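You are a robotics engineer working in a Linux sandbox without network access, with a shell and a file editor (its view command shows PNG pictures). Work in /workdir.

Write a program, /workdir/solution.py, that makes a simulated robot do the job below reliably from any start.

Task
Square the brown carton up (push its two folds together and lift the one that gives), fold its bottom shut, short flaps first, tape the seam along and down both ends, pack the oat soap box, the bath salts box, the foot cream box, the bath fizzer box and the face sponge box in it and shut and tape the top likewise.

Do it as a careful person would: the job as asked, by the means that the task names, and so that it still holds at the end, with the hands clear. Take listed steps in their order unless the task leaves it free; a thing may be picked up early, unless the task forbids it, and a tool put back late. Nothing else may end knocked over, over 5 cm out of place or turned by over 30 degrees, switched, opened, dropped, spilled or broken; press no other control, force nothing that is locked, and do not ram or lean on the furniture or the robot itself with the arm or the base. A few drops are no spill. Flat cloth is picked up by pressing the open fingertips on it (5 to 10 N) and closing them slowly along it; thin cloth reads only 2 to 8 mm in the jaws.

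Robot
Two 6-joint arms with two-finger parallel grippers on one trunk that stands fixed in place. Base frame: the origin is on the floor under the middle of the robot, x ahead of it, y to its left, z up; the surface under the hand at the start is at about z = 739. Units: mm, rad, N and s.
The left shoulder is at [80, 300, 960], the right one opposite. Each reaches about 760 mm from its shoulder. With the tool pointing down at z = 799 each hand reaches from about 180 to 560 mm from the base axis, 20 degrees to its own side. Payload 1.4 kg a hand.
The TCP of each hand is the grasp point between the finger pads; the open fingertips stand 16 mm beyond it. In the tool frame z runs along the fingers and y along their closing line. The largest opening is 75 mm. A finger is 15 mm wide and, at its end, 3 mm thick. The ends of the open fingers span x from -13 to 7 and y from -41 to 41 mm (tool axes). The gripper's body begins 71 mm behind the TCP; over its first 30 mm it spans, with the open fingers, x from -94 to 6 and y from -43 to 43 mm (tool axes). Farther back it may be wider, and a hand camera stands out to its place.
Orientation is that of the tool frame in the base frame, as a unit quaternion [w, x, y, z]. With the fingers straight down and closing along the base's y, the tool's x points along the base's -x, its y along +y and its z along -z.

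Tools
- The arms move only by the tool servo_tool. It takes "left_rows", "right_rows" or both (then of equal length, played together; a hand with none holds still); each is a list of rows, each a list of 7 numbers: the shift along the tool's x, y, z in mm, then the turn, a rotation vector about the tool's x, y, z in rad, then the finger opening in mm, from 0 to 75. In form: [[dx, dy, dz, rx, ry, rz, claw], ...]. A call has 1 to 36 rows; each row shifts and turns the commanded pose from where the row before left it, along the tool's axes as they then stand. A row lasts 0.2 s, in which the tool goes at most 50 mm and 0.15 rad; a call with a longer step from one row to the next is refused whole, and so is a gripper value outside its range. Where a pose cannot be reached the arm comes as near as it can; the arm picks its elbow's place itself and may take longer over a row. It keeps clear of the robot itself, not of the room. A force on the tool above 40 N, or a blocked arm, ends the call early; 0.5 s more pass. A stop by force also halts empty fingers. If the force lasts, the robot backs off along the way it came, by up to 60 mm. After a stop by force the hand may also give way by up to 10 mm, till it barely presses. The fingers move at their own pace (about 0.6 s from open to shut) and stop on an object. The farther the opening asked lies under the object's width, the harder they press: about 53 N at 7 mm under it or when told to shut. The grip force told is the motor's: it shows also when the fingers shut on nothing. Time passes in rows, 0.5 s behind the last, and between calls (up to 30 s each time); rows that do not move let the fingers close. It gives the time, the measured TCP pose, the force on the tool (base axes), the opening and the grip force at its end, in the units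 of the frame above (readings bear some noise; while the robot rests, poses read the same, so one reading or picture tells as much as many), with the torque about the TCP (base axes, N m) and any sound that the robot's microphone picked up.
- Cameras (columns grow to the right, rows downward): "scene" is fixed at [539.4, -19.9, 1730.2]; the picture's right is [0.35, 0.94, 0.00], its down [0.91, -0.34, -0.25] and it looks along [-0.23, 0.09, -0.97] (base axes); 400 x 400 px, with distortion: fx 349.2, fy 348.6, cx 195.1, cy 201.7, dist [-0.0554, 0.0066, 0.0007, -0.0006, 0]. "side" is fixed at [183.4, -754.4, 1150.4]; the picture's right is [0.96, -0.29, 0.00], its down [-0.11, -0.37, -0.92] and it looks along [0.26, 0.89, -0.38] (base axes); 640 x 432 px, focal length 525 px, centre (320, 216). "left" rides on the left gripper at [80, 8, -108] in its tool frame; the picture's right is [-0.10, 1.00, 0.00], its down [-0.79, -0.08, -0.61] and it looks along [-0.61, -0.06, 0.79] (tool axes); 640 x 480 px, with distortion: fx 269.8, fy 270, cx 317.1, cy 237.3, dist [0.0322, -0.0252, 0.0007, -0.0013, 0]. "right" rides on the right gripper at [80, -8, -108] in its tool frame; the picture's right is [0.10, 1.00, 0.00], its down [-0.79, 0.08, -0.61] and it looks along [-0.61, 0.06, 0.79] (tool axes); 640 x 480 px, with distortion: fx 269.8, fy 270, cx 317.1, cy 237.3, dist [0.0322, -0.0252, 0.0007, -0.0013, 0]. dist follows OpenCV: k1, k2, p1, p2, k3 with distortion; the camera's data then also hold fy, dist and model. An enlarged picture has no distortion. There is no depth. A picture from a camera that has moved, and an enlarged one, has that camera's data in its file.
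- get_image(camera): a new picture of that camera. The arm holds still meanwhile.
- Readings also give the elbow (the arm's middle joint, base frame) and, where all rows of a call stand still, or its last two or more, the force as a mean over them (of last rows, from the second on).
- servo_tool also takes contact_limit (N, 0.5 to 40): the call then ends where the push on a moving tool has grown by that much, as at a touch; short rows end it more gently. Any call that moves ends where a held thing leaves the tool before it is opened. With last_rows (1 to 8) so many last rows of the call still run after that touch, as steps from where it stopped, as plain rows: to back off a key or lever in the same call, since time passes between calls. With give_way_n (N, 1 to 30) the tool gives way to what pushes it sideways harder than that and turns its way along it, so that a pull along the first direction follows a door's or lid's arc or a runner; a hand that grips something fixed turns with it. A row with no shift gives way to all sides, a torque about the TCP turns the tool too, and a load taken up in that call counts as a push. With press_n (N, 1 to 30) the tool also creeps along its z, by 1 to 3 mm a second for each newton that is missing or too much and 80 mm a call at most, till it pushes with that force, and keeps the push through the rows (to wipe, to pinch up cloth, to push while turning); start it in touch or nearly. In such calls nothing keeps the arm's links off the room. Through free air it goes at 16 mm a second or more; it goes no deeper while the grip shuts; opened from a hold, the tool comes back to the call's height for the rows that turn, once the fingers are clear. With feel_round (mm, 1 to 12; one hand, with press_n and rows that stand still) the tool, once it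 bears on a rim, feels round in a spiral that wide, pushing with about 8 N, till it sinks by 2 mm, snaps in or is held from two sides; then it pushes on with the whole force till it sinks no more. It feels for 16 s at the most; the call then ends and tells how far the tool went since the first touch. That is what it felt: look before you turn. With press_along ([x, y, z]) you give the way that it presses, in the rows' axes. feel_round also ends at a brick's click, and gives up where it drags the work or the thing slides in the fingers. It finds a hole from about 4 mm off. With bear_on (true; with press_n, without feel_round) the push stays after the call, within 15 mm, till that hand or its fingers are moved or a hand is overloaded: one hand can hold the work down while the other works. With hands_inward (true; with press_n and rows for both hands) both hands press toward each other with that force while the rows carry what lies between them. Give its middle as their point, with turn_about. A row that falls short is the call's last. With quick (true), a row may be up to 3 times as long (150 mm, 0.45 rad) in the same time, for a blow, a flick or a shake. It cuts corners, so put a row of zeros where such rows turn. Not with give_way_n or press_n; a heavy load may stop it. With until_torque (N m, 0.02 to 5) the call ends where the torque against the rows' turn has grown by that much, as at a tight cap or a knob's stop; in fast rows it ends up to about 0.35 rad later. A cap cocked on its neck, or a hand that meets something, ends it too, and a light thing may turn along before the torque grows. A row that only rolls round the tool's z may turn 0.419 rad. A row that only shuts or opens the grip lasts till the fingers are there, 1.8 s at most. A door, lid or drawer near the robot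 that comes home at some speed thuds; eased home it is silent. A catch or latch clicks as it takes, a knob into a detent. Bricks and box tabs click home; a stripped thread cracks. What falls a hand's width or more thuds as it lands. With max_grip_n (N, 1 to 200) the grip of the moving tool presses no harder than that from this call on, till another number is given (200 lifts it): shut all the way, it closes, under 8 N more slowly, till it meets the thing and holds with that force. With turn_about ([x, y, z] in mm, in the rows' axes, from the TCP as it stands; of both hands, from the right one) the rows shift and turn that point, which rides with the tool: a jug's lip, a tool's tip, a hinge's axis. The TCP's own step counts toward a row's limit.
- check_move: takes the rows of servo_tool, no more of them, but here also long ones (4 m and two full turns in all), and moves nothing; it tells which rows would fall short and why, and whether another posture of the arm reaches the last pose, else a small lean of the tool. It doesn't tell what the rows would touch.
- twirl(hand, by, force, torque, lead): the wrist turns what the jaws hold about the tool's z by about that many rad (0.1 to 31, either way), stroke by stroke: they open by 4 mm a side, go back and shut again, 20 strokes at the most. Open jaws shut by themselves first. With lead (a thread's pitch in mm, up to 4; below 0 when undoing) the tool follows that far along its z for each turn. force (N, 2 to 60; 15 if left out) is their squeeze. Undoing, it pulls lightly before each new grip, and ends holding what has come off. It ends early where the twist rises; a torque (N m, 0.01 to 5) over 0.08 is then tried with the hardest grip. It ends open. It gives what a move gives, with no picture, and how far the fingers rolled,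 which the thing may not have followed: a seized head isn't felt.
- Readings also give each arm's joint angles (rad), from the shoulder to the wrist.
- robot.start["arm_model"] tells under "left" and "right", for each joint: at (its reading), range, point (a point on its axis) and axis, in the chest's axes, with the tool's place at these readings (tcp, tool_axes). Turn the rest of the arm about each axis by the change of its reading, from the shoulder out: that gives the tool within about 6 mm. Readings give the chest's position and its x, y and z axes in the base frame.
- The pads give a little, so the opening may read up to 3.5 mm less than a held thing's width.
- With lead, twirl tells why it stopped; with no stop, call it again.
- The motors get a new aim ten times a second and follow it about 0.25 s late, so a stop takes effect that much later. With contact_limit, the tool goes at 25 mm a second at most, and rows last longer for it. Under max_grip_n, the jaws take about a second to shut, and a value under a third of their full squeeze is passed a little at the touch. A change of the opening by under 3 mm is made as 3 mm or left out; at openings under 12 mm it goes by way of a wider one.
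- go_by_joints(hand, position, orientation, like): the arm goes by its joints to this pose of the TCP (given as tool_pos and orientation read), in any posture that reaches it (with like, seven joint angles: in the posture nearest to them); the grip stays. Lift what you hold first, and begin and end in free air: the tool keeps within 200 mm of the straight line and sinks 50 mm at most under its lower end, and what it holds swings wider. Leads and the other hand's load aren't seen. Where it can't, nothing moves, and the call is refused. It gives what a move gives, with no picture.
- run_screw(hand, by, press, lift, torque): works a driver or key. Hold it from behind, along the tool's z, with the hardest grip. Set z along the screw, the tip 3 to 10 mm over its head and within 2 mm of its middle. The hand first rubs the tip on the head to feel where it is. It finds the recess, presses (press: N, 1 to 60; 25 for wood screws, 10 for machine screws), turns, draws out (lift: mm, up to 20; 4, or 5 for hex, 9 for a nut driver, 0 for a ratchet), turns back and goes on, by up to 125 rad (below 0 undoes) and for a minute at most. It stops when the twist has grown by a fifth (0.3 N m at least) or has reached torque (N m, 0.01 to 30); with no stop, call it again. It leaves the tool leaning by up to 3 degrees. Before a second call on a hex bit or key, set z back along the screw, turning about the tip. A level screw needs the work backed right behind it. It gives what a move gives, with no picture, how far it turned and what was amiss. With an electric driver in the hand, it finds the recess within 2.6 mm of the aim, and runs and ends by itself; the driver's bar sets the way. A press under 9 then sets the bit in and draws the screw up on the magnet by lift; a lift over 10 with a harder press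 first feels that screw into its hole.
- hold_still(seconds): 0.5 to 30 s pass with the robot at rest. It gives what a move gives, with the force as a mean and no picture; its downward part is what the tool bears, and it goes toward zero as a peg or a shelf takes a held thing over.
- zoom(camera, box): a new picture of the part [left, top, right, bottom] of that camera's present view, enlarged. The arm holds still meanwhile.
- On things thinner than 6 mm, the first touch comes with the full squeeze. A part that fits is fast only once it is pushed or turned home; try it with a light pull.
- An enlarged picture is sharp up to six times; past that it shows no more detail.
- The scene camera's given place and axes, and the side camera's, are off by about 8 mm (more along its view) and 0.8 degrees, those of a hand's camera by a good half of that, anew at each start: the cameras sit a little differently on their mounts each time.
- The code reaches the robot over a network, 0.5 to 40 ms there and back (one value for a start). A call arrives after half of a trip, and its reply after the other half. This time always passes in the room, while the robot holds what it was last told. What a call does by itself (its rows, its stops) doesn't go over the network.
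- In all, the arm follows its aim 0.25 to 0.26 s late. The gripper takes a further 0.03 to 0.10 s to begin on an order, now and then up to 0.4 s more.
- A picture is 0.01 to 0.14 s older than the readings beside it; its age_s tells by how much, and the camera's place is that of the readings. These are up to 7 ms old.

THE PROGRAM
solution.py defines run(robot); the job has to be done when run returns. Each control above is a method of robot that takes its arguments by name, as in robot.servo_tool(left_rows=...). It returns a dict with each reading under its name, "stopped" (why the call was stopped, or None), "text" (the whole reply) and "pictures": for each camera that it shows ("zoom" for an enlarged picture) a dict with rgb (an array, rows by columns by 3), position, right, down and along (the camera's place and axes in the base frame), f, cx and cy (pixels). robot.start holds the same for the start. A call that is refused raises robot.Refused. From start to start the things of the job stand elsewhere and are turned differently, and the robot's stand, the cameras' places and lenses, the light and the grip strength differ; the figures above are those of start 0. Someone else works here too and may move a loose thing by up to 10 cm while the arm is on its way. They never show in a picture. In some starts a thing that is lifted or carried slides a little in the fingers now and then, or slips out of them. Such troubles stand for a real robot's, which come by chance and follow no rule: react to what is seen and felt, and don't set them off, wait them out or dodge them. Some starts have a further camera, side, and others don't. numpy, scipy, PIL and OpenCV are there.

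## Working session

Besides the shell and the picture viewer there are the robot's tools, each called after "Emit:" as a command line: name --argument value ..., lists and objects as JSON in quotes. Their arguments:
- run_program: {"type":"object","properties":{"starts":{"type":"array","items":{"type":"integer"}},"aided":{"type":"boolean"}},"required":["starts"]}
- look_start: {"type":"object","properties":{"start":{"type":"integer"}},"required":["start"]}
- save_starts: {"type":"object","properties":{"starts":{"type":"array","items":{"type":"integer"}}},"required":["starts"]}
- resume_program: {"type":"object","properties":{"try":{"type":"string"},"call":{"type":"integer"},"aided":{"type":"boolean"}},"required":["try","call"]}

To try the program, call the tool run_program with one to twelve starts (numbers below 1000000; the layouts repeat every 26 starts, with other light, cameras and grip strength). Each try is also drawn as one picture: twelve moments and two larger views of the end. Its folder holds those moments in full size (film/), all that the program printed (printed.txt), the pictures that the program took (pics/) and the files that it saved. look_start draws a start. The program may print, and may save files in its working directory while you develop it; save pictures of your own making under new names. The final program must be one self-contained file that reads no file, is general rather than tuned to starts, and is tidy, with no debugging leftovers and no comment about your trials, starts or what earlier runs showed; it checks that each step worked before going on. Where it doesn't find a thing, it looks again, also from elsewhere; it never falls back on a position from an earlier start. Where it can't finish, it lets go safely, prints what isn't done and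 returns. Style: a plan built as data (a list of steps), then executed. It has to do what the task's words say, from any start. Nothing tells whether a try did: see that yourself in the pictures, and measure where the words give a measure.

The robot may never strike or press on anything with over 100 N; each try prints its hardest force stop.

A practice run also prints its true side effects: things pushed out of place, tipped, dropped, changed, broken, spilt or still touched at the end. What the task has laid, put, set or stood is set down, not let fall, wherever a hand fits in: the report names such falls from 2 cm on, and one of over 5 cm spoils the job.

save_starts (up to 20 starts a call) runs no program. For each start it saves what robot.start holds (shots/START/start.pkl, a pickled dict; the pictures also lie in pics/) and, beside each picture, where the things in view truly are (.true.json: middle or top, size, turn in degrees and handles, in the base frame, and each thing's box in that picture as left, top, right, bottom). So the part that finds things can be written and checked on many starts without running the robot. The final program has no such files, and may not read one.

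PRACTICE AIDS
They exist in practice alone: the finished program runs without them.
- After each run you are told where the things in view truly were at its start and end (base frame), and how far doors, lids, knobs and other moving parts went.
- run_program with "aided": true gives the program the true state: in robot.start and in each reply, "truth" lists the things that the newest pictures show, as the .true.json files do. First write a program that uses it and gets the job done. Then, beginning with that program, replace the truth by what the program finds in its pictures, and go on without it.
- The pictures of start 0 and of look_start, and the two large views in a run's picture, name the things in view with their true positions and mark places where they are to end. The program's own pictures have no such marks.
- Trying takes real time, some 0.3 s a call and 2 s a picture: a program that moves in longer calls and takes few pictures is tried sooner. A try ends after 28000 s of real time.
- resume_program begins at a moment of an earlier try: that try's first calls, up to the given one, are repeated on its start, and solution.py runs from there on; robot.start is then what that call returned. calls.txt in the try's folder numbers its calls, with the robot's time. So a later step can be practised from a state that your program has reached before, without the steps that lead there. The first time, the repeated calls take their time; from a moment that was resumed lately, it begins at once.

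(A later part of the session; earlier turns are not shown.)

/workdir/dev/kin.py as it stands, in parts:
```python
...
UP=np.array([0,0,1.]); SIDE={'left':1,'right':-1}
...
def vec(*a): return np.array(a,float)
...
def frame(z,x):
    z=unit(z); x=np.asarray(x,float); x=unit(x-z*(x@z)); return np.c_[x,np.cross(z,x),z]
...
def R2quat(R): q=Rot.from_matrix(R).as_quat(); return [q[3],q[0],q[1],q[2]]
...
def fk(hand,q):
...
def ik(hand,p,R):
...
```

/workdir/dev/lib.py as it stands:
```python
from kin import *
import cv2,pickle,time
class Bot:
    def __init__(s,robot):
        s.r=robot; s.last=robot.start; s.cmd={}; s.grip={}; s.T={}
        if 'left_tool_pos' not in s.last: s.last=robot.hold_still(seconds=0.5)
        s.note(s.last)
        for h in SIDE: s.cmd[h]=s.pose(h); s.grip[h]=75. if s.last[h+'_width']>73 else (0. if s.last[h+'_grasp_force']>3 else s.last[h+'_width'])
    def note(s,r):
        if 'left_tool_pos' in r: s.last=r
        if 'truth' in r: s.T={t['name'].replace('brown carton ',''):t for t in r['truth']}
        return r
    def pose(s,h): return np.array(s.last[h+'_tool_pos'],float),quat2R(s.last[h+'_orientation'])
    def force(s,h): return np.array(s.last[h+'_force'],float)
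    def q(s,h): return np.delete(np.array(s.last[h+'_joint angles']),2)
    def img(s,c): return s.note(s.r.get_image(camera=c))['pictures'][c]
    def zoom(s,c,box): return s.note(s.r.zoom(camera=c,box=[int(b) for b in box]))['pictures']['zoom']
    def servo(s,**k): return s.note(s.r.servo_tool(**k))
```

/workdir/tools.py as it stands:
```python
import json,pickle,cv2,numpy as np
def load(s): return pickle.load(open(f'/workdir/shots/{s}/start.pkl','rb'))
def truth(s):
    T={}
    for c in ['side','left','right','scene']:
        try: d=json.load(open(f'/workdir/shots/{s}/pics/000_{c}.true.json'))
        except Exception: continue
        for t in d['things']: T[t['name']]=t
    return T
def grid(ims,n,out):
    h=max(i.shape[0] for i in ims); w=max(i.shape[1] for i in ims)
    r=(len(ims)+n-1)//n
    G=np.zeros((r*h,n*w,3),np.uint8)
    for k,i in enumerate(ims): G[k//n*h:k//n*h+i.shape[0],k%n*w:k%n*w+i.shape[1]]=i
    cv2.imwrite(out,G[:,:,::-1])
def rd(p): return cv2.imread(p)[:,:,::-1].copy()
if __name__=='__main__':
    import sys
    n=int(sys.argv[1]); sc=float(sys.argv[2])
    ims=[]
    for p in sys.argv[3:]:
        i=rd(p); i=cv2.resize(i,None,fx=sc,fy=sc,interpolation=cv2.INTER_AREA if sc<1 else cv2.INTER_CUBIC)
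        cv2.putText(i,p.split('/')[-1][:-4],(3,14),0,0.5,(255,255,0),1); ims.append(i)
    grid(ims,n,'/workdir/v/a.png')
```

Emit:
run_program --starts '[0]' --aided true

```text
start 0: the program ran to its end; ended at 42 s after 37 calls; force stops 0; side effects: parcel back is still touched; picture: runs/005_start0/film.png
truly, at the start (base frame, mm): brown carton middle [398.0, -30.0, 741.0], turned -106.0 degrees; oat soap box middle [334.0, 368.0, 762.0], turned -111.0 degrees; brown carton inside top [355.0, -18.0, 818.0], turned -106.0 degrees; bath salts box middle [418.0, 337.0, 765.0], turned -106.0 degrees; foot cream box middle [344.0, 260.0, 762.0], turned 163.0 degrees; bath fizzer box middle [274.0, 200.0, 766.0], turned 157.0 degrees; face sponge box middle [359.0, 172.0, 761.0], turned 166.0 degrees; gift tray middle [348.0, 273.0, 746.0], turned 161.0 degrees; brown carton left bottom flap middle [326.0, 27.0, 748.0], turned to 0.0 degrees (shut 90.0, open 0.0); brown carton front bottom flap middle [313.0, -6.0, 741.0], turned to 0.0 degrees (shut 90.0, open 0.0); brown carton back bottom flap middle [272.0, -151.0, 750.0], turned to 0.0 degrees (shut 90.0, open 0.0); brown carton left wall middle [408.0, 4.0, 748.0], turned to 2.0 degrees (shut 90.0, open 0.0); brown carton right bottom flap middle [267.0, -185.0, 744.0], turned to -0.0 degrees (shut 90.0, open 0.0); brown carton back wall middle [358.0, -174.0, 750.0], turned to 178.0 degrees (shut 90.0, open 0.0); brown carton right wall middle [348.0, -208.0, 744.0], turned to 2.0 degrees (shut 90.0, open 0.0); brown carton left top flap middle [489.0, -19.0, 748.0], turned to 0.0 degrees (shut 90.0, open 0.0)
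truly, at the end (base frame, mm): brown carton middle [398.0, -30.0, 745.0], turned -106.0 degrees; oat soap box middle [334.0, 368.0, 762.0], turned -111.0 degrees; brown carton inside top [355.0, -21.0, 822.0], turned -106.0 degrees; bath salts box middle [418.0, 337.0, 765.0], turned -106.0 degrees; foot cream box middle [344.0, 260.0, 762.0], turned 163.0 degrees; bath fizzer box middle [274.0, 200.0, 766.0], turned 157.0 degrees; face sponge box middle [359.0, 172.0, 761.0], turned 166.0 degrees; brown carton right wall middle [348.0, -209.0, 741.0], turned to 2.0 degrees (shut 90.0, open 0.0); brown carton back wall middle [358.0, -175.0, 749.0], turned to 178.0 degrees (shut 90.0, open 0.0); brown carton right bottom flap middle [267.0, -185.0, 741.0], turned to 0.0 degrees (shut 90.0, open 0.0); brown carton right top flap middle [430.0, -231.0, 741.0], turned to 0.0 degrees (shut 90.0, open 0.0); brown carton back bottom flap middle [272.0, -151.0, 749.0], turned to 0.0 degrees (shut 90.0, open 0.0); brown carton back top flap middle [443.0, -199.0, 749.0], turned to 0.0 degrees (shut 90.0, open 0.0); gift tray middle [348.0, 273.0, 746.0], turned 161.0 degrees; brown carton front bottom flap middle [313.0, -6.0, 745.0], turned to 0.0 degrees (shut 90.0, open 0.0); brown carton front top flap middle [484.0, -54.0, 745.0], turned to 0.0 degrees (shut 90.0, open 0.0)
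truly, parts that move: brown carton left bottom flap turns from 90 (shut) to 0 (open) degrees: 0 at the start, 0 to 0 on the way, 0 at the end; brown carton front bottom flap turns from 90 (shut) to 0 (open) degrees: 0 at the start, 0 to 0 on the way, 0 at the end; brown carton back bottom flap turns from 90 (shut) to 0 (open) degrees: 0 at the start, 0 to 0 on the way, 0 at the end; brown carton left wall turns from 90 (shut) to 0 (open) degrees: 2 at the start, 2 to 2 on the way, 2 at the end; brown carton right bottom flap turns from 90 (shut) to 0 (open) degrees: -0 at the start, -0 to -0 on the way, 0 at the end; brown carton back wall turns from 90 (shut) to 0 (open) degrees: 178 at the start, 178 to 178 on the way, 178 at the end; brown carton right wall turns from 90 (shut) to 0 (open) degrees: 2 at the start, 2 to 2 on the way, 2 at the end; brown carton left top flap turns from 90 (shut) to 0 (open) degrees: 0 at the start, 0 to 0 on the way, 0 at the end
0.01, -0.04] None
y5 [ 342.  -219.   764.2] [ 0.9  1.4 -0.5] [-1.6 -3.  20.7] [0.03, -0.03, 0.01] None
y5 [ 341.9 -218.   764.2] [ 2.2  1.6 -0.6] [-1.5 -2.2 20.9] [0.03, 0.02, 0.0] None
y5 [ 341.8 -217.5  764.3] [ 3.1  1.5 -0.7] [-1.4 -4.2 19.1] [-0.01, -0.01, -0.02] None
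y-5 [ 342.  -218.1  764.3] [ 3.   1.5 -0.6] [-0.1 -1.1 20.2] [-0.1, 0.04, -0.03] None
y-5 [ 342.2 -219.2  764.4] [ 1.9  1.5 -0.5] [-0.1 -1.3 19.8] [-0.01, 0.01, -0.01] None
y-5 [ 342.5 -220.4  764.4] [ 0.9  1.6 -0.3] [ 0.6 -0.7 19.4] [-0.02, 0.06, 0.01] None
up5 [ 342.4 -220.   764.5] [ 0.9  1.6 -0.5] [ 0.8 -0.3 15.9] [0.02, 0.04, 0.01] None
up5 [ 342.4 -220.4  764.5] [ 0.8  1.3 -0.3] [ 1.1  0.9 12.1] [0.02, 0.03, -0.02] None
up5 [ 342.3 -220.1  764.6] [ 0.8  1.  -0.3] [ 1.3 -0.3  8.2] [0.02, 0.03, 0.02] None
up5 [ 342.3 -220.1  764.6] [ 0.8  1.  -0.3] [ 1.2 -0.1  5.2] [0.0, 0.01, 0.02] None
up5 [ 342.2 -220.1  764.7] [ 0.7  0.9 -0.5] [1.3 1.4 0.7] [0.04, 0.03, 0.0] None
up5 [ 342.  -219.8  767.4] [ 0.7  0.8 -0.3] [0.9 0.  0.1] [-0.02, -0.02, 0.03] None
up5 [ 341.  -220.1  771.3] [ 0.7  1.  -0.3] [-0.1 -0.6 -0.1] [0.0, 0.02, -0.03] None
contact [ 342.6 -219.6  764.8] [ 0.6  0.5 -0.3] [0.3 0.7 0.6] [-0.03, 0.03, 0.0] stopped in row 4 (right hand): the force on the tool changed by as much as was asked; the commanded pose now lies on the row's line, as far along as the tool got
clock: 35.5
left_tool_pos: [365.9, 307.2, 953.6]
left_orientation: [0.001, 0.0, 1.0, 0.002]
left_force: [1.2, -0.1, 0.2]
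left_ft_torque: [-0.02, 0.0, -0.04]
left_width: 74.9
left_grasp_force: 0.1
left
zero [ 342.6 -219.6  764.8] [ 0.6  0.5 -0.3] [ 0.4  0.3 -0.6] [-0.04, 0.02, 0.01] None
up10 [ 341.2 -220.5  770.4] [ 0.7  0.9 -0.3] [-0.5 -0.6 -0.8] [-0.01, -0.04, 0.03] None
press [ 342.4 -219.8  764.2] [ 0.7  0.8 -0.1] [-1.  -0.1  8.5] [0.01, 0.02, 0.02] None
clock: 40.0
left_tool_pos: [365.9, 307.2, 953.6]
left_orientation: [0.001, 0.0, 1.0, 0.002]
left_force: [-0.3, -0.2, 0.1]
left_mean force: [0.07, 0.06, 0.06]
left_ft_torque: [0.01, -0.04, 0.04]
left_w 0
right_grasp_force: 37.1
right_joint angles: [0.244, 0.569, 0.0, 2.028, 0.562, 1.58, 0.243]
right_elbow: [217.0, -261.0, 1182.0]
right joints allow a turn about the tool's z of: [1.92, -2.443]
chest position: [-0.0, -0.1, 960.1]
chest axes: [[1.0, 0.0, 0.0001], [0.0, 1.0, 0.0], [-0.0001, 0.0, 1.0]]
zero [ 342.4 -219.8  764.2] [ 0.7  0.8 -0.1] [-0.7 -1.6  8.6] [0.0, 0.04, 0.01] None
up10 [ 342.3 -219.6  764.6] [ 0.7  0.8 -0.2] [ 0.3 -0.1  1.1] [0.01, 0.0, 0.01] None
```

```bash
cd /workdir; head -27 runs/005_start0/printed.txt | cut -c1-100; P=runs/005_start0/pics; python3 tools.py 2 1 $P/*zoom.png
```

```text
mv [ 270.7 -218.2  875.6] [0.8 0.9 0. ] [ 0.9  0.  -0.1] [-0.01, -0.01, -0.01] None
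roll [ 270.3 -219.6  873.4] [ 1.  -0.1 85.5] [ 1.4 -0.6 -0.7] [0.0, -0.01, 0.03] None
shut [ 269.2 -219.6  874.2] [ 1.  -0.1 85.7] [ 0.7 -1.2 -0.1] [0.01, 0.03, 0.0] None
roll [ 268.8 -219.8  874.5] [0.8 0.7 0. ] [ 1.4  1.2 -0.1] [0.02, -0.03, -0.03] None
mv [ 339.6 -221.1  775.5] [ 0.8  0.8 -0.2] [-1.5 -0.2  0.4] [-0.01, 0.04, -0.02] None
dn5 [ 341.3 -220.5  770.2] [ 0.8  0.7 -0.3] [ 0.8 -0.4  0.5] [0.01, -0.03, -0.01] None
dn5 [ 341.7 -220.1  765.9] [ 0.8  0.7 -0.3] [-0.7 -1.   0.2] [0.02, 0.03, 0.0] None
dn5 [ 341.9 -219.9  764.4] [ 0.8  0.7 -0.3] [-1.4 -0.9  5.6] [0.05, 0.0, 0.02] None
dn5 [ 342.1 -220.3  764.3] [ 0.9  0.9 -0.3] [-1.1 -0.2  8.7] [0.0, 0.03, 0.04] None
dn5 [ 342.1 -220.3  764.2] [ 0.9  0.9 -0.2] [-1.6 -0.7 12.4] [0.01, -0.03, 0.03] None
dn5 [ 342.1 -220.3  764.2] [ 0.9  0.9 -0.3] [-2.2 -0.5 15.5] [0.02, -0.04, 0.01] None
dn5 [ 342.2 -220.4  764.1] [ 0.8  1.1 -0.3] [-1.4 -1.  18.7] [0.0, -0.04, -0.01] None
zero [ 342.2 -220.4  764.1] [ 0.8  1.1 -0.3] [-2.4 -0.5 19. ] [0.04, -0.05, -0.03] None
zero [ 342.2 -220.4  764.1] [ 0.8  1.1 -0.3] [-2.4 -0.9 18.9] [0.03, 0.01, -0.04] None
y5 [ 342.  -219.   764.2] [ 0.9  1.4 -0.5] [-1.6 -3.  20.7] [0.03, -0.03, 0.01] None
y5 [ 341.9 -218.   764.2] [ 2.2  1.6 -0.6] [-1.5 -2.2 20.9] [0.03, 0.02, 0.0] None
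y5 [ 341.8 -217.5  764.3] [ 3.1  1.5 -0.7] [-1.4 -4.2 19.1] [-0.01, -0.01, -0.02] None
y-5 [ 342.  -218.1  764.3] [ 3.   1.5 -0.6] [-0.1 -1.1 20.2] [-0.1, 0.04, -0.03] None
y-5 [ 342.2 -219.2  764.4] [ 1.9  1.5 -0.5] [-0.1 -1.3 19.8] [-0.01, 0.01, -0.01] None
y-5 [ 342.5 -220.4  764.4] [ 0.9  1.6 -0.3] [ 0.6 -0.7 19.4] [-0.02, 0.06, 0.01] None
up5 [ 342.4 -220.   764.5] [ 0.9  1.6 -0.5] [ 0.8 -0.3 15.9] [0.02, 0.04, 0.01] None
up5 [ 342.4 -220.4  764.5] [ 0.8  1.3 -0.3] [ 1.1  0.9 12.1] [0.02, 0.03, -0.02] None
up5 [ 342.3 -220.1  764.6] [ 0.8  1.  -0.3] [ 1.3 -0.3  8.2] [0.02, 0.03, 0.02] None
up5 [ 342.3 -220.1  764.6] [ 0.8  1.  -0.3] [ 1.2 -0.1  5.2] [0.0, 0.01, 0.02] None
up5 [ 342.2 -220.1  764.7] [ 0.7  0.9 -0.5] [1.3 1.4 0.7] [0.04, 0.03, 0.0] None
up5 [ 342.  -219.8  767.4] [ 0.7  0.8 -0.3] [0.9 0.  0.1] [-0.02, -0.02, 0.03] None
up5 [ 341.  -220.1  771.3] [ 0.7  1.  -0.3] [-0.1 -0.6 -0.1] [0.0, 0.02, -0.03] None
```

View /workdir/v/a.png

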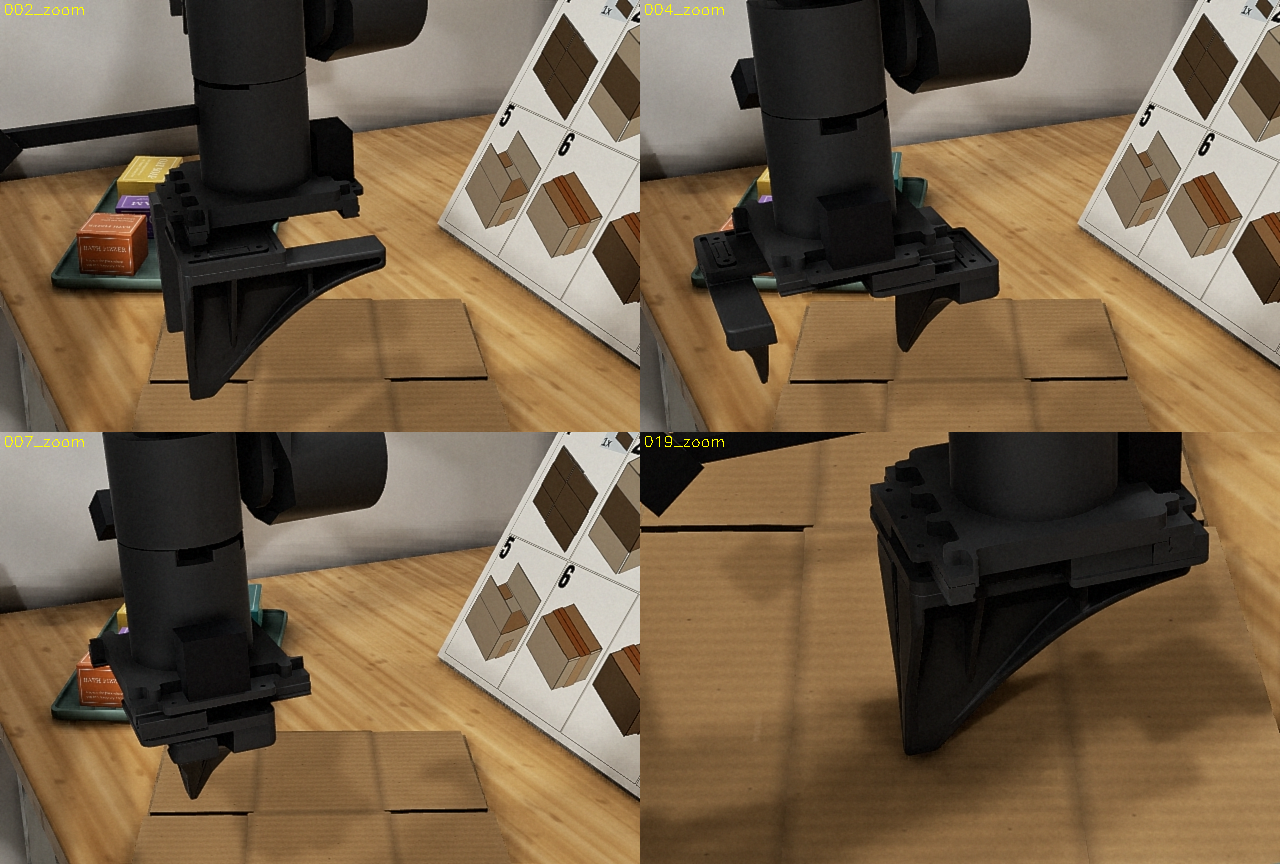

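```bash
cd /workdir; cat >> dev/lib.py <<'E'
    def sync(s,h): s.cmd[h]=s.pose(h)
    def goto(s,h,p,R):
        q,m=ik(h,p,R)
        if m<0: print('  !goto unreachable',h,p,np.round(q,2))
        r=s.note(s.r.go_by_joints(hand=h,position=[float(x) for x in p],orientation=[float(x) for x in R2quat(R)],like=[float(x) for x in np.insert(q,2,0)]))
        s.cmd[h]=(np.array(p,float),R)
        if r['stopped']: print('  !goto',r['stopped']); s.sync(h)
    def move(s,left=None,right=None,v=25,w=0.14,still=0,**kw):
        """paths: lists of (p,R[,grip]) of equal length"""
        P={h:(x if isinstance(x,list) else [x]) for h,x in (('left',left),('right',right)) if x is not None}
        N=max(len(x) for x in P.values()); tr={h:[(s.cmd[h][0],s.cmd[h][1],s.grip[h])] for h in P}
        for i in range(N):
            seg={}; n=1
            for h in P:
                wp=P[h][min(i,len(P[h])-1)]; p0,R0,g0=tr[h][-1]
                p=p0 if wp[0] is None else np.array(wp[0],float); R=R0 if wp[1] is None else wp[1]; g=wp[2] if len(wp)>2 else g0
                rv=Rot.from_matrix(R0.T@R).as_rotvec(); seg[h]=(p0,R0,p,rv,g)
                n=max(n,int(np.ceil(np.linalg.norm(p-p0)/v-1e-6)),int(np.ceil(np.linalg.norm(rv)/w-1e-6)))
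            for h,(p0,R0,p,rv,g) in seg.items():
                for k in range(1,n+1): tr[h].append((p0+(p-p0)*k/n,R0@Rot.from_rotvec(rv*k/n).as_matrix(),g))
        for h in P:
            tr[h]+=[tr[h][-1]]*still
            ms=[ik(h,p,R) for p,R,g in tr[h]]; k=int(np.argmin([m[1] for m in ms]))
            if ms[k][1]<0: print('  !unreachable',h,k,tr[h][k][0],np.round(ms[k][0],2).tolist(),round(ms[k][1],2))
        n=len(next(iter(tr.values())))-1
        for a in range(0,n,36):
            e=min(n,a+36); rows={}
            for h in P:
                t=tr[h]; rows[h+'_rows']=[[float(x) for x in (*(t[k][1].T@(t[k+1][0]-t[k][0])),*Rot.from_matrix(t[k][1].T@t[k+1][1]).as_rotvec(),t[k+1][2])] for k in range(a,e)]
            r=s.servo(**rows,**kw)
            head=r['text'].split('clock:')[0].strip()
            if head and not ('contact_limit' in kw and 'as much as' in head): print('  >',head[:300])
            for l in r['text'].split('\n'):
                if 'sound' in l or 'heard' in l: print('  >>',l)
            for h in P: s.cmd[h]=tr[h][e][:2]; s.grip[h]=tr[h][e][2]
            if r['stopped']:
                import re
                m=re.search(r'row (\d+)',r['stopped']); k=a+int(m.group(1)) if m else e
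                for h in P:
                    p=s.pose(h)[0]; (p0,R0,_),(p1,R1,g)=tr[h][k-1],tr[h][k]; d=p1-p0; f=(p-p0)@d/(d@d) if d@d>1e-6 else 0
                    s.cmd[h]=(p0+d*f,R0@Rot.from_rotvec(Rot.from_matrix(R0.T@R1).as_rotvec()*np.clip(f,0,1)).as_matrix()); s.grip[h]=g
                return r
        return r
    def by(s,h,d,g=None,**k):
        return s.move(**{h:(s.cmd[h][0]+d,None,s.grip[h] if g is None else g)},**k)
    def jaw(s,h,g,**k): return s.move(**{h:(None,None,g)},**k)
    def st(s,n='',hands=('left','right')):
        T=s.T; o=[n]
        for h in hands: o.append('%s e%s F%s w%.0f'%(h[0].upper(),np.round(s.pose(h)[0]-s.cmd[h][0]).astype(int),np.round(s.force(h)).astype(int),s.last[h+'_width']))
        c=T.get('brown carton')
        if c: o.append('c%s y%d t%d'%(np.array(c['centre'],int),c['yaw'],c['tilt']))
        o.append(' '.join('%s%d'%(''.join(x[0] for x in k.replace('back','kack').split()[:2]),T[k]['now']) for k in sorted(T,key=lambda k:k.split()[::-1]) if 'now' in T[k]))
        print(*o,flush=True)
def tip(p,R,*g): return (np.asarray(p,float)-16*R[:,2],R,*g)
E
cat > solution.py <<'E'
import sys; sys.path.insert(0,'/workdir/dev')
from lib import *
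def run(robot):
    b=Bot(robot)
    c=vec(398,-30,739); a=np.radians(-106); u=vec(np.cos(a),np.sin(a),0); w=np.cross(UP,u)
    RL=frame(u*np.sin(.9)-UP*np.cos(.9),-w); RR=frame(-u*np.sin(.8)-UP*np.cos(.8),-w)
    b.goto('right',*tip(c+u*275+UP*100,RR)); b.goto('left',*tip(c-u*125+UP*100,RL))
    b.move(left=tip(c-u*125+UP*1,RL,0),right=tip(c+u*275+UP*1,RR,0),still=2); b.st('down'); b.img('side')
    b.move(left=tip(c-u*108+UP*1,RL,0),right=tip(c+u*240+UP*3,RR,0),v=5,still=2); b.st('push'); b.img('side')
    for th in [10,20,40,60,80,90,100,110]:
        t=np.radians(th)
        b.move(right=tip(c+u*(110+130*np.cos(t))+UP*130*np.sin(t),RR,0),v=10,still=2); b.st(th)
        if th in(20,60,110): b.img('side')
    for th in [100,90,80,70]:
        t=np.radians(th)
        b.move(right=tip(c+u*(110+130*np.cos(t))+UP*130*np.sin(t),RR,0),v=10,still=2); b.st(th)
    b.by('right',u*70); b.st('free'); b.img('side'); b.img('scene')
    b.note(robot.hold_still(seconds=10)); b.st('10s')
E
```

```text
(no output)
```

Emit:
run_program --starts '[0]' --aided true

```text
start 0: the program ran to its end; ended at 38 s after 25 calls; force stops 0; side effects: none; picture: runs/006_start0/film.png
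truly, at the start (base frame, mm): brown carton middle [398.0, -30.0, 741.0], turned -106.0 degrees; oat soap box middle [334.0, 368.0, 762.0], turned -111.0 degrees; brown carton inside top [355.0, -18.0, 818.0], turned -106.0 degrees; bath salts box middle [418.0, 337.0, 765.0], turned -106.0 degrees; foot cream box middle [344.0, 260.0, 762.0], turned 163.0 degrees; bath fizzer box middle [274.0, 200.0, 766.0], turned 157.0 degrees; face sponge box middle [359.0, 172.0, 761.0], turned 166.0 degrees; gift tray middle [348.0, 273.0, 746.0], turned 161.0 degrees; brown carton left bottom flap middle [326.0, 27.0, 748.0], turned to 0.0 degrees (shut 90.0, open 0.0); brown carton front bottom flap middle [313.0, -6.0, 741.0], turned to 0.0 degrees (shut 90.0, open 0.0); brown carton back bottom flap middle [272.0, -151.0, 750.0], turned to 0.0 degrees (shut 90.0, open 0.0); brown carton left wall middle [408.0, 4.0, 748.0], turned to 2.0 degrees (shut 90.0, open 0.0); brown carton right bottom flap middle [267.0, -185.0, 744.0], turned to -0.0 degrees (shut 90.0, open 0.0); brown carton back wall middle [358.0, -174.0, 750.0], turned to 178.0 degrees (shut 90.0, open 0.0); brown carton right wall middle [348.0, -208.0, 744.0], turned to 2.0 degrees (shut 90.0, open 0.0); brown carton left top flap middle [489.0, -19.0, 748.0], turned to 0.0 degrees (shut 90.0, open 0.0)
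truly, at the end (base frame, mm): brown carton middle [429.0, 23.0, 741.0], turned -103.0 degrees; oat soap box middle [322.0, 391.0, 762.0], turned -105.0 degrees; brown carton inside top [385.0, 33.0, 818.0], turned -103.0 degrees; bath salts box middle [409.0, 369.0, 765.0], turned -100.0 degrees; foot cream box middle [343.0, 284.0, 762.0], turned 169.0 degrees; bath fizzer box middle [281.0, 216.0, 766.0], turned 164.0 degrees; face sponge box middle [368.0, 198.0, 761.0], turned 172.0 degrees; brown carton left wall middle [437.0, 57.0, 748.0], turned to 2.0 degrees (shut 90.0, open 0.0); brown carton left bottom flap middle [354.0, 77.0, 748.0], turned to -0.1 degrees (shut 90.0, open 0.0); brown carton left top flap middle [519.0, 38.0, 748.0], turned to 0.0 degrees (shut 90.0, open 0.0); brown carton front bottom flap middle [342.0, 43.0, 741.0], turned to 0.4 degrees (shut 90.0, open 0.0); brown carton front top flap middle [515.0, 3.0, 741.0], turned to 0.3 degrees (shut 90.0, open 0.0); gift tray middle [346.0, 299.0, 746.0], turned 167.0 degrees; tape tray middle [466.0, -402.0, 746.0], turned -99.0 degrees; red tape gun middle [477.0, -402.0, 775.0], turned -13.0 degrees; brown carton right wall middle [386.0, -157.0, 744.0], turned to 2.0 degrees (shut 90.0, open 0.0)
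truly, parts that move: brown carton left bottom flap turns from 90 (shut) to 0 (open) degrees: 0 at the start, -0.1 to 0 on the way, -0.1 at the end; brown carton front bottom flap turns from 90 (shut) to 0 (open) degrees: 0 at the start, 0 to 0.4 on the way, 0.4 at the end; brown carton back bottom flap turns from 90 (shut) to 0 (open) degrees: 0 at the start, 0 to 0 on the way, 0 at the end; brown carton left wall turns from 90 (shut) to 0 (open) degrees: 2 at the start, 2 to 2 on the way, 2 at the end; brown carton right bottom flap turns from 90 (shut) to 0 (open) degrees: -0 at the start, -0 to 0.2 on the way, 0.2 at the end; brown carton back wall turns from 90 (shut) to 0 (open) degrees: 178 at the start, 178 to 178 on the way, 178 at the end; brown carton right wall turns from 90 (shut) to 0 (open) degrees: 2 at the start, 2 to 2 on the way, 2 at the end; brown carton left top flap turns from 90 (shut) to 0 (open) degrees: 0 at the start, 0 to 0 on the way, 0 at the end
down L e[ 0 -1  6] F[-1  0  2] w0 R e[ 3  1 14] F[-4 -1 10] w0 c[398 -30 741] y-106 t0 fb0 lb0 rb0 ft0 lt0 rt0 kw178 lw2 rw2
push L e[ 5 12  6] F[1 5 2] w0 R e[ 2 -6  0] F[ 0 -3  2] w0 c[403 -20 742] y-106 t0 kb0 fb0 lb0 rb0 kt0 ft0 lt0 kw178 lw2
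10 L e[ 5 12  6] F[3 6 4] w0 R e[ 0 -7 -5] F[-1 -3 -1] w0 c[402 -20 746] y-107 t2 kb0 fb0 lb0 kt0 ft0 lt0 kw178 lw2 rw2
20 L e[ 5 12  6] F[2 5 4] w0 R e[  1 -12  -7] F[-1 -5  1] w0 c[403 -20 752] y-106 t5 kb0 fb0 lb0 kt0 ft0 lt0 kw178 lw2 rw2
40 L e[ 6 14  6] F[2 7 5] w0 R e[  0 -26 -16] F[ -2 -10   0] w0 c[405 -17 760] y-106 t10 fb0 lb0 rb0 kt0 ft0 lt0 kw178 lw2 rw2
60 L e[ 9 21  6] F[3 8 4] w0 R e[  3 -47 -24] F[ -3 -16   3] w0 c[412  -8 767] y-104 t13 fb0 lb0 rb0 kt0 ft0 lt0 kw178 lw2 rw2
80 L e[16 37  6] F[ 2 15  7] w0 R e[  8 -69 -30] F[ -4 -22   5] w0 c[423  10 769] y-103 t15 fb0 lb0 rb0 ft0 lt0 rt0 kw178 lw2 rw2
90 L e[19 44  6] F[ 2 16  9] w0 R e[  8 -83 -34] F[ -6 -25   6] w0 c[428  18 769] y-102 t14 fb0 lb0 rb0 ft0 lt0 rt0 kw178 lw2 rw2
100 L e[22 51  6] F[ 3 18  8] w0 R e[  6 -98 -44] F[ -5 -27   6] w0 c[431  25 765] y-102 t12 kb0 fb0 lb0 rb0 lt0 rt0 kw178 lw2 rw2
110 L e[23 58  7] F[1 1 0] w0 R e[ -11 -135  -62] F[-1  0  0] w0 c[429  23 741] y-103 t0 fb0 lb0 rb0 ft0 lt0 rt0 kw178 lw2 rw2
100 L e[25 56  7] F[1 0 0] w0 R e[  -5 -112  -49] F[1 1 0] w0 c[429  23 741] y-103 t0 fb0 lb0 rb0 ft0 lt0 rt0 kw178 lw2 rw2
90 L e[25 56  7] F[0 0 0] w0 R e[  -7 -107  -39] F[ 1  0 -1] w0 c[429  23 741] y-103 t0 fb0 lb0 rb0 ft0 lt0 rt0 kw178 lw2 rw2
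80 L e[25 56  7] F[1 0 0] w0 R e[ -11 -103  -27] F[1 1 0] w0 c[429  23 741] y-103 t0 fb0 lb0 rb0 ft0 lt0 rt0 kw178 lw2 rw2
70 L e[25 56  7] F[1 0 1] w0 R e[ -15 -101  -15] F[0 0 0] w0 c[429  23 741] y-103 t0 fb0 lb0 rb0 ft0 lt0 lw2 rw2
free L e[25 56  7] F[0 0 1] w0 R e[-25 -89  18] F[0 1 0] w0 c[429  23 741] y-103 t0 fb0 lb0 ft0 lt0 lw2 rw2
10s L e[25 56  7] F[1 1 1] w0 R e[-25 -89  18] F[ 0  0 -1] w0 c[429  23 741] y-103 t0 fb0 lb0 ft0 lt0 lw2 rw2
```

```bash
cd /workdir; cat > last.sh <<'E'
#!/bin/bash
# usage: last.sh ncols scale [pattern]
D=$(ls -d /workdir/runs/* | sort -V | tail -1); echo $D
python3 /workdir/tools.py $1 $2 $(ls $D/pics/*.png | grep -v '/000_' | grep -E "${3:-.}")
E
chmod +x last.sh; ./last.sh 3 0.7
```

```text
/workdir/runs/006_start0
```

View /workdir/v/a.png

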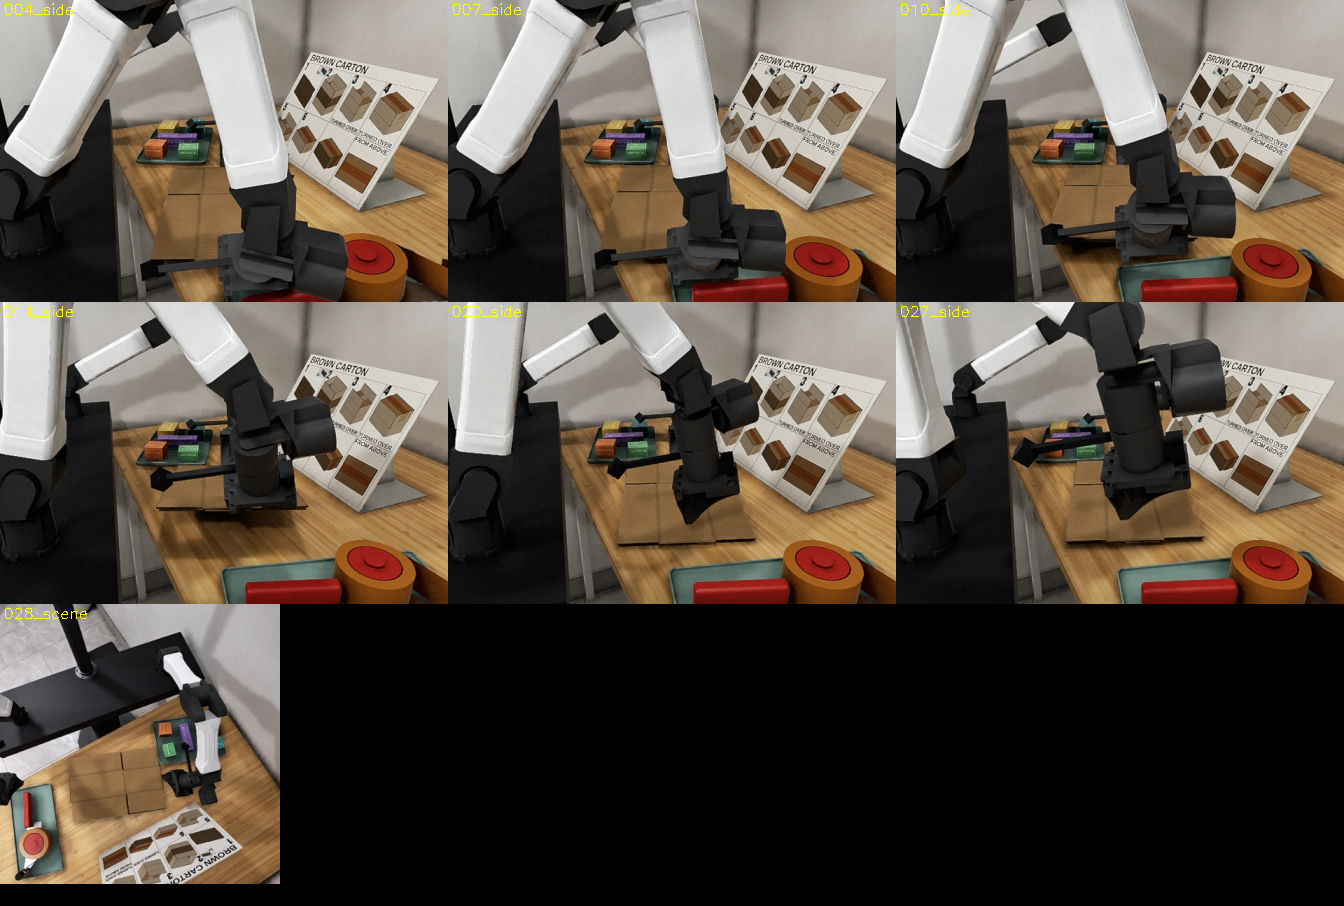

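```bash
cd /workdir; cat >> dev/kin.py <<'E'
KP=np.array([80,80,80,10,10,10.])*1000
def jac(hand,q,pt=(0,0,16)):
    f=lambda q:(lambda p,R,_:p+R@pt)(*fk(hand,q))
    p=f(q); return np.array([(f(q+1e-5*e)-p)/1e-5 for e in np.eye(6)]).T
def loaded(hand,wp,F,pt=(0,0,16)):
    q=ik(hand,wp[0],wp[1])[0]; p,R,_=fk(hand,q+jac(hand,q,pt).T@F/KP); return (p,R,*wp[2:])
E
cat >> dev/lib.py <<'E'
def proj(c,P):
    d=np.asarray(P,float)-c['position']; z=d@c['along']; x=d@c['right']/z; y=d@c['down']/z
    if 'dist' in c:
        k1,k2,p1,p2,k3=c['dist']; r2=x*x+y*y; m=1+k1*r2+k2*r2*r2; x,y=x*m+2*p1*x*y+p2*(r2+2*x*x),y*m+p1*(r2+2*y*y)+2*p2*x*y
    return np.stack([c['cx']+c['f']*x,c['cy']+c.get('fy',c['f'])*y],-1)
def zoom_at(b,name,c,P,half):
    x,y=proj(c,P); H,W=c['rgb'].shape[:2]; hy=half*H/W
    x=np.clip(x,half,W-half); y=np.clip(y,hy,H-hy)
    return b.zoom(name,[x-half,y-hy,x+half,y+hy])
def cams(s): return pickle.load(open(f'/workdir/shots/{s}/start.pkl','rb'))['pictures']
E
cat > solution.py <<'E'
import sys; sys.path.insert(0,'/workdir/dev')
from lib import *
def run(robot):
    b=Bot(robot); C=cams(0)
    c=vec(398,-30,739); a=np.radians(-106); u=vec(np.cos(a),np.sin(a),0); w=np.cross(UP,u)
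    zoom_at(b,'side',C['side'],c+u*260-w*60,54)
    def RL(d): d=np.radians(d); return frame(u*np.sin(d)-UP*np.cos(d),-w)
    RR=lambda d:RL(-d)
    b.goto('right',*tip(c+u*275+UP*100,RR(15))); b.goto('left',*tip(c-u*125+UP*100,RL(15)))
    b.move(left=tip(c-u*125+UP*10,RL(15),0),right=tip(c+u*275+UP*10,RR(15),0),still=2); b.st('down')
    for h in SIDE:
        b.by(h,-UP*30,v=3,contact_limit=5); p,R=b.pose(h); print(h,p+16*R[:,2]); b.by(h,UP*2)
    zoom_at(b,'left',b.img('left'),c-u*110,100); zoom_at(b,'right',b.img('right'),c+u*260,100); b.img('scene')
    def push(F,dl,dr,zl=1,zr=2):
        b.move(left=loaded('left',tip(c-u*113+UP*zl,RL(dl),0),u*F),right=loaded('right',tip(c+u*263+UP*zr,RR(dr),0),-u*F),v=8,w=0.05,still=2); b.st((F,dl,dr))
    push(5,15,15);push(12,15,15);push(20,15,15)
    zoom_at(b,'left',b.img('left'),c-u*110,100); zoom_at(b,'right',b.img('right'),c+u*260,100); b.img('scene')
    for d in (8,0,-8): push(20,d,d)
    push(28,0,0); push(35,0,0)
E
```

```text
(no output)
```

Emit:
run_program --starts '[0]' --aided true

```text
start 0: the program ran to its end; ended at 23 s after 26 calls; force stops 0; side effects: parcel tray r was pushed out of place; parcel is still touched; picture: runs/007_start0/film.png
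truly, at the start (base frame, mm): brown carton middle [398.0, -30.0, 741.0], turned -106.0 degrees; oat soap box middle [334.0, 368.0, 762.0], turned -111.0 degrees; brown carton inside top [355.0, -18.0, 818.0], turned -106.0 degrees; bath salts box middle [418.0, 337.0, 765.0], turned -106.0 degrees; foot cream box middle [344.0, 260.0, 762.0], turned 163.0 degrees; bath fizzer box middle [274.0, 200.0, 766.0], turned 157.0 degrees; face sponge box middle [359.0, 172.0, 761.0], turned 166.0 degrees; gift tray middle [348.0, 273.0, 746.0], turned 161.0 degrees; brown carton left bottom flap middle [326.0, 27.0, 748.0], turned to 0.0 degrees (shut 90.0, open 0.0); brown carton front bottom flap middle [313.0, -6.0, 741.0], turned to 0.0 degrees (shut 90.0, open 0.0); brown carton back bottom flap middle [272.0, -151.0, 750.0], turned to 0.0 degrees (shut 90.0, open 0.0); brown carton left wall middle [408.0, 4.0, 748.0], turned to 2.0 degrees (shut 90.0, open 0.0); brown carton right bottom flap middle [267.0, -185.0, 744.0], turned to -0.0 degrees (shut 90.0, open 0.0); brown carton back wall middle [358.0, -174.0, 750.0], turned to 178.0 degrees (shut 90.0, open 0.0); brown carton right wall middle [348.0, -208.0, 744.0], turned to 2.0 degrees (shut 90.0, open 0.0); brown carton left top flap middle [489.0, -19.0, 748.0], turned to 0.0 degrees (shut 90.0, open 0.0)
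truly, at the end (base frame, mm): brown carton middle [345.0, -200.0, 768.0], turned -92.0 degrees; oat soap box middle [334.0, 368.0, 762.0], turned -111.0 degrees; brown carton inside top [299.0, -208.0, 844.0], turned -92.0 degrees; bath salts box middle [418.0, 337.0, 765.0], turned -106.0 degrees; foot cream box middle [344.0, 260.0, 762.0], turned 163.0 degrees; bath fizzer box middle [274.0, 200.0, 766.0], turned 157.0 degrees; face sponge box middle [359.0, 172.0, 761.0], turned 166.0 degrees; brown carton left wall middle [346.0, -166.0, 779.0], turned to 2.0 degrees (shut 90.0, open 0.0); brown carton left top flap middle [431.0, -169.0, 780.0], turned to 0.0 degrees (shut 90.0, open 0.0); brown carton front top flap middle [433.0, -203.0, 769.0], turned to 0.0 degrees (shut 90.0, open 0.0); brown carton left bottom flap middle [261.0, -163.0, 779.0], turned to 0.0 degrees (shut 90.0, open 0.0); brown carton front bottom flap middle [256.0, -197.0, 768.0], turned to 0.0 degrees (shut 90.0, open 0.0); brown carton back wall middle [340.0, -350.0, 759.0], turned to 178.0 degrees (shut 90.0, open 0.0); brown carton back top flap middle [429.0, -353.0, 759.0], turned to 0.1 degrees (shut 90.0, open 0.0); brown carton back bottom flap middle [251.0, -347.0, 758.0], turned to 0.0 degrees (shut 90.0, open 0.0); brown carton right top flap middle [424.0, -387.0, 749.0], turned to -0.0 degrees (shut 90.0, open 0.0)
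truly, parts that move: brown carton left bottom flap turns from 90 (shut) to 0 (open) degrees: 0 at the start, 0 to 0 on the way, 0 at the end; brown carton front bottom flap turns from 90 (shut) to 0 (open) degrees: 0 at the start, 0 to 0 on the way, 0 at the end; brown carton back bottom flap turns from 90 (shut) to 0 (open) degrees: 0 at the start, 0 to 0 on the way, 0 at the end; brown carton left wall turns from 90 (shut) to 0 (open) degrees: 2 at the start, 2 to 2 on the way, 2 at the end; brown carton right bottom flap turns from 90 (shut) to 0 (open) degrees: -0 at the start, -0 to -0 on the way, 0 at the end; brown carton back wall turns from 90 (shut) to 0 (open) degrees: 178 at the start, 178 to 178 on the way, 178 at the end; brown carton right wall turns from 90 (shut) to 0 (open) degrees: 2 at the start, 2 to 2 on the way, 2 at the end; brown carton left top flap turns from 90 (shut) to 0 (open) degrees: 0 at the start, 0 to 0 on the way, 0 at the end
down L e[ 2 -2  3] F[ 0  1 -1] w0 R e[-1  0  3] F[ 0 -2  4] w0 c[398 -30 741] y-106 t0 fb0 lb0 rb0 ft0 lt0 rt0 kw178 lw2 rw2
left [432.6  89.5 741.6]
right [ 321.  -294.3  751.7]
(5, 15, 15) L e[ 4 18 -3] F[0 3 2] w0 R e[ 1 -3  1] F[0 0 2] w0 c[396 -33 743] y-105 t1 kb0 lb0 rb0 kt0 lt0 rt0 kw178 lw2 rw2
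(12, 15, 15) L e[ -2  20 -10] F[-1  5 -1] w0 R e[-1 -1 -1] F[0 1 1] w0 c[383 -68 745] y-101 t2 kb0 lb0 rb0 kt0 lt0 rt0 kw178 lw2 rw2
(20, 15, 15) L e[ -6  22 -12] F[-1  5 -1] w0 R e[-1 -1 -2] F[-1  0  0] w0 c[ 368 -104  754] y-98 t4 kb0 lb0 rb0 kt0 lt0 rt0 kw178 lw2 rw2
(20, 8, 8) L e[ -6  18 -10] F[0 3 0] w0 R e[-2  0 -2] F[ 0 -1  0] w0 c[ 369 -117  752] y-98 t4 kb0 lb0 rb0 kt0 lt0 rt0 kw178 lw2 rw2
(20, 0, 0) L e[ -8  26 -11] F[0 4 0] w0 R e[-1  1  0] F[ 0 -1  0] w0 c[ 371 -117  748] y-99 t2 kb0 lb0 kt0 ft0 lt0 rt0 kw178 lw2 rw2
(20, -8, -8) L e[-5 18 -7] F[-1  3 -1] w0 R e[-1 -1  0] F[0 0 1] w0 c[ 374 -132  746] y-100 t2 kb0 fb0 lb0 kt0 ft0 lt0 kw178 lw2 rw2
(28, 0, 0) L e[ -9  22 -17] F[-1  3 -1] w0 R e[-1  0 -2] F[0 0 0] w0 c[ 356 -163  754] y-95 t4 kb0 fb0 lb0 kt0 ft0 lt0 kw178 lw2 rw2
(35, 0, 0) L e[ -7  18 -15] F[0 3 0] w0 R e[-1 -1 -1] F[0 0 1] w0 c[ 345 -200  768] y-92 t7 kb0 fb0 lb0 kt0 ft0 lt0 rt0 kw178 lw2
```

```bash
cd /workdir; ./last.sh 3 0.7 zoom
```

```text
/workdir/runs/007_start0
```

View /workdir/v/a.png

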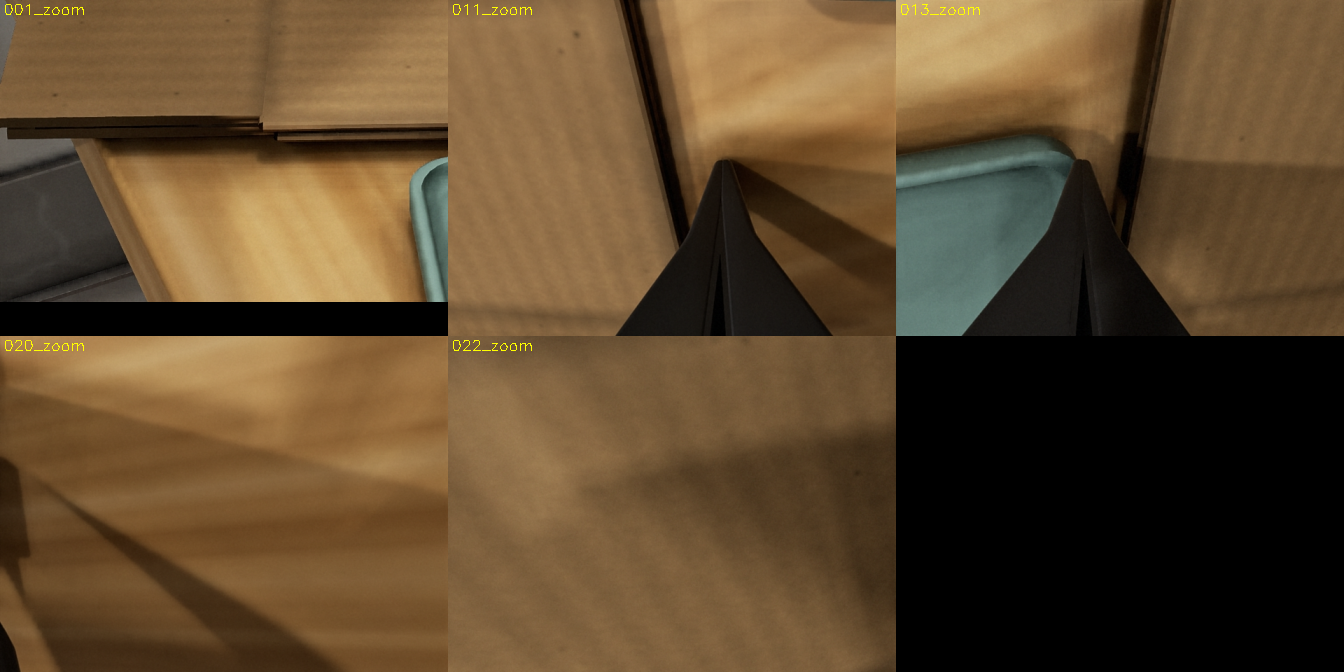

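```bash
cd /workdir; cat > solution.py <<'E'
import sys; sys.path.insert(0,'/workdir/dev')
from lib import *
def run(robot):
    b=Bot(robot); C=cams(4)
    c=vec(420,-104,736); a=np.radians(-93); u=vec(np.cos(a),np.sin(a),0); w=np.cross(UP,u)
    def RL(d): d=np.radians(d); return frame(u*np.sin(d)-UP*np.cos(d),-w)
    RR=lambda d:RL(-d)
    b.goto('right',*tip(c+u*275+UP*100,RR(15))); b.goto('left',*tip(c-u*125+UP*100,RL(15)))
    b.move(left=tip(c-u*125+UP*10,RL(15),0),right=tip(c+u*275+UP*10,RR(15),0),still=2); b.st('down')
    for h in SIDE:
        b.by(h,-UP*30,v=3,contact_limit=5); p,R=b.pose(h); print(h,p+16*R[:,2]); b.by(h,UP*2)
    def push(F,dl,dr,zl=0,zr=0):
        b.move(left=loaded('left',tip(c-u*113+UP*zl,RL(dl),0),u*F),right=loaded('right',tip(c+u*263+UP*zr,RR(dr),0),-u*F),v=8,w=0.05,still=2); b.st((F,dl,dr,zr))
        return b.T.get('left wall',b.T.get('right wall',{'now':2}))['now']>4
    def look(): b.zoom('left',[240,140,400,260]); b.zoom('right',[240,140,400,260]); b.img('scene')
    for a in [(5,15,15),(12,15,15),(20,15,15),0,(20,8,8),(20,0,0),(20,-8,-8),0,(20,5,5,0,20),(28,5,5,0,20),(35,5,5,0,20),(35,15,15,0,20),(35,25,5,0,20),(35,35,0,0,40)]:
        if a==0: look()
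        elif push(*a): break
    look(); b.img('side')
E
```

```text
(no output)
```

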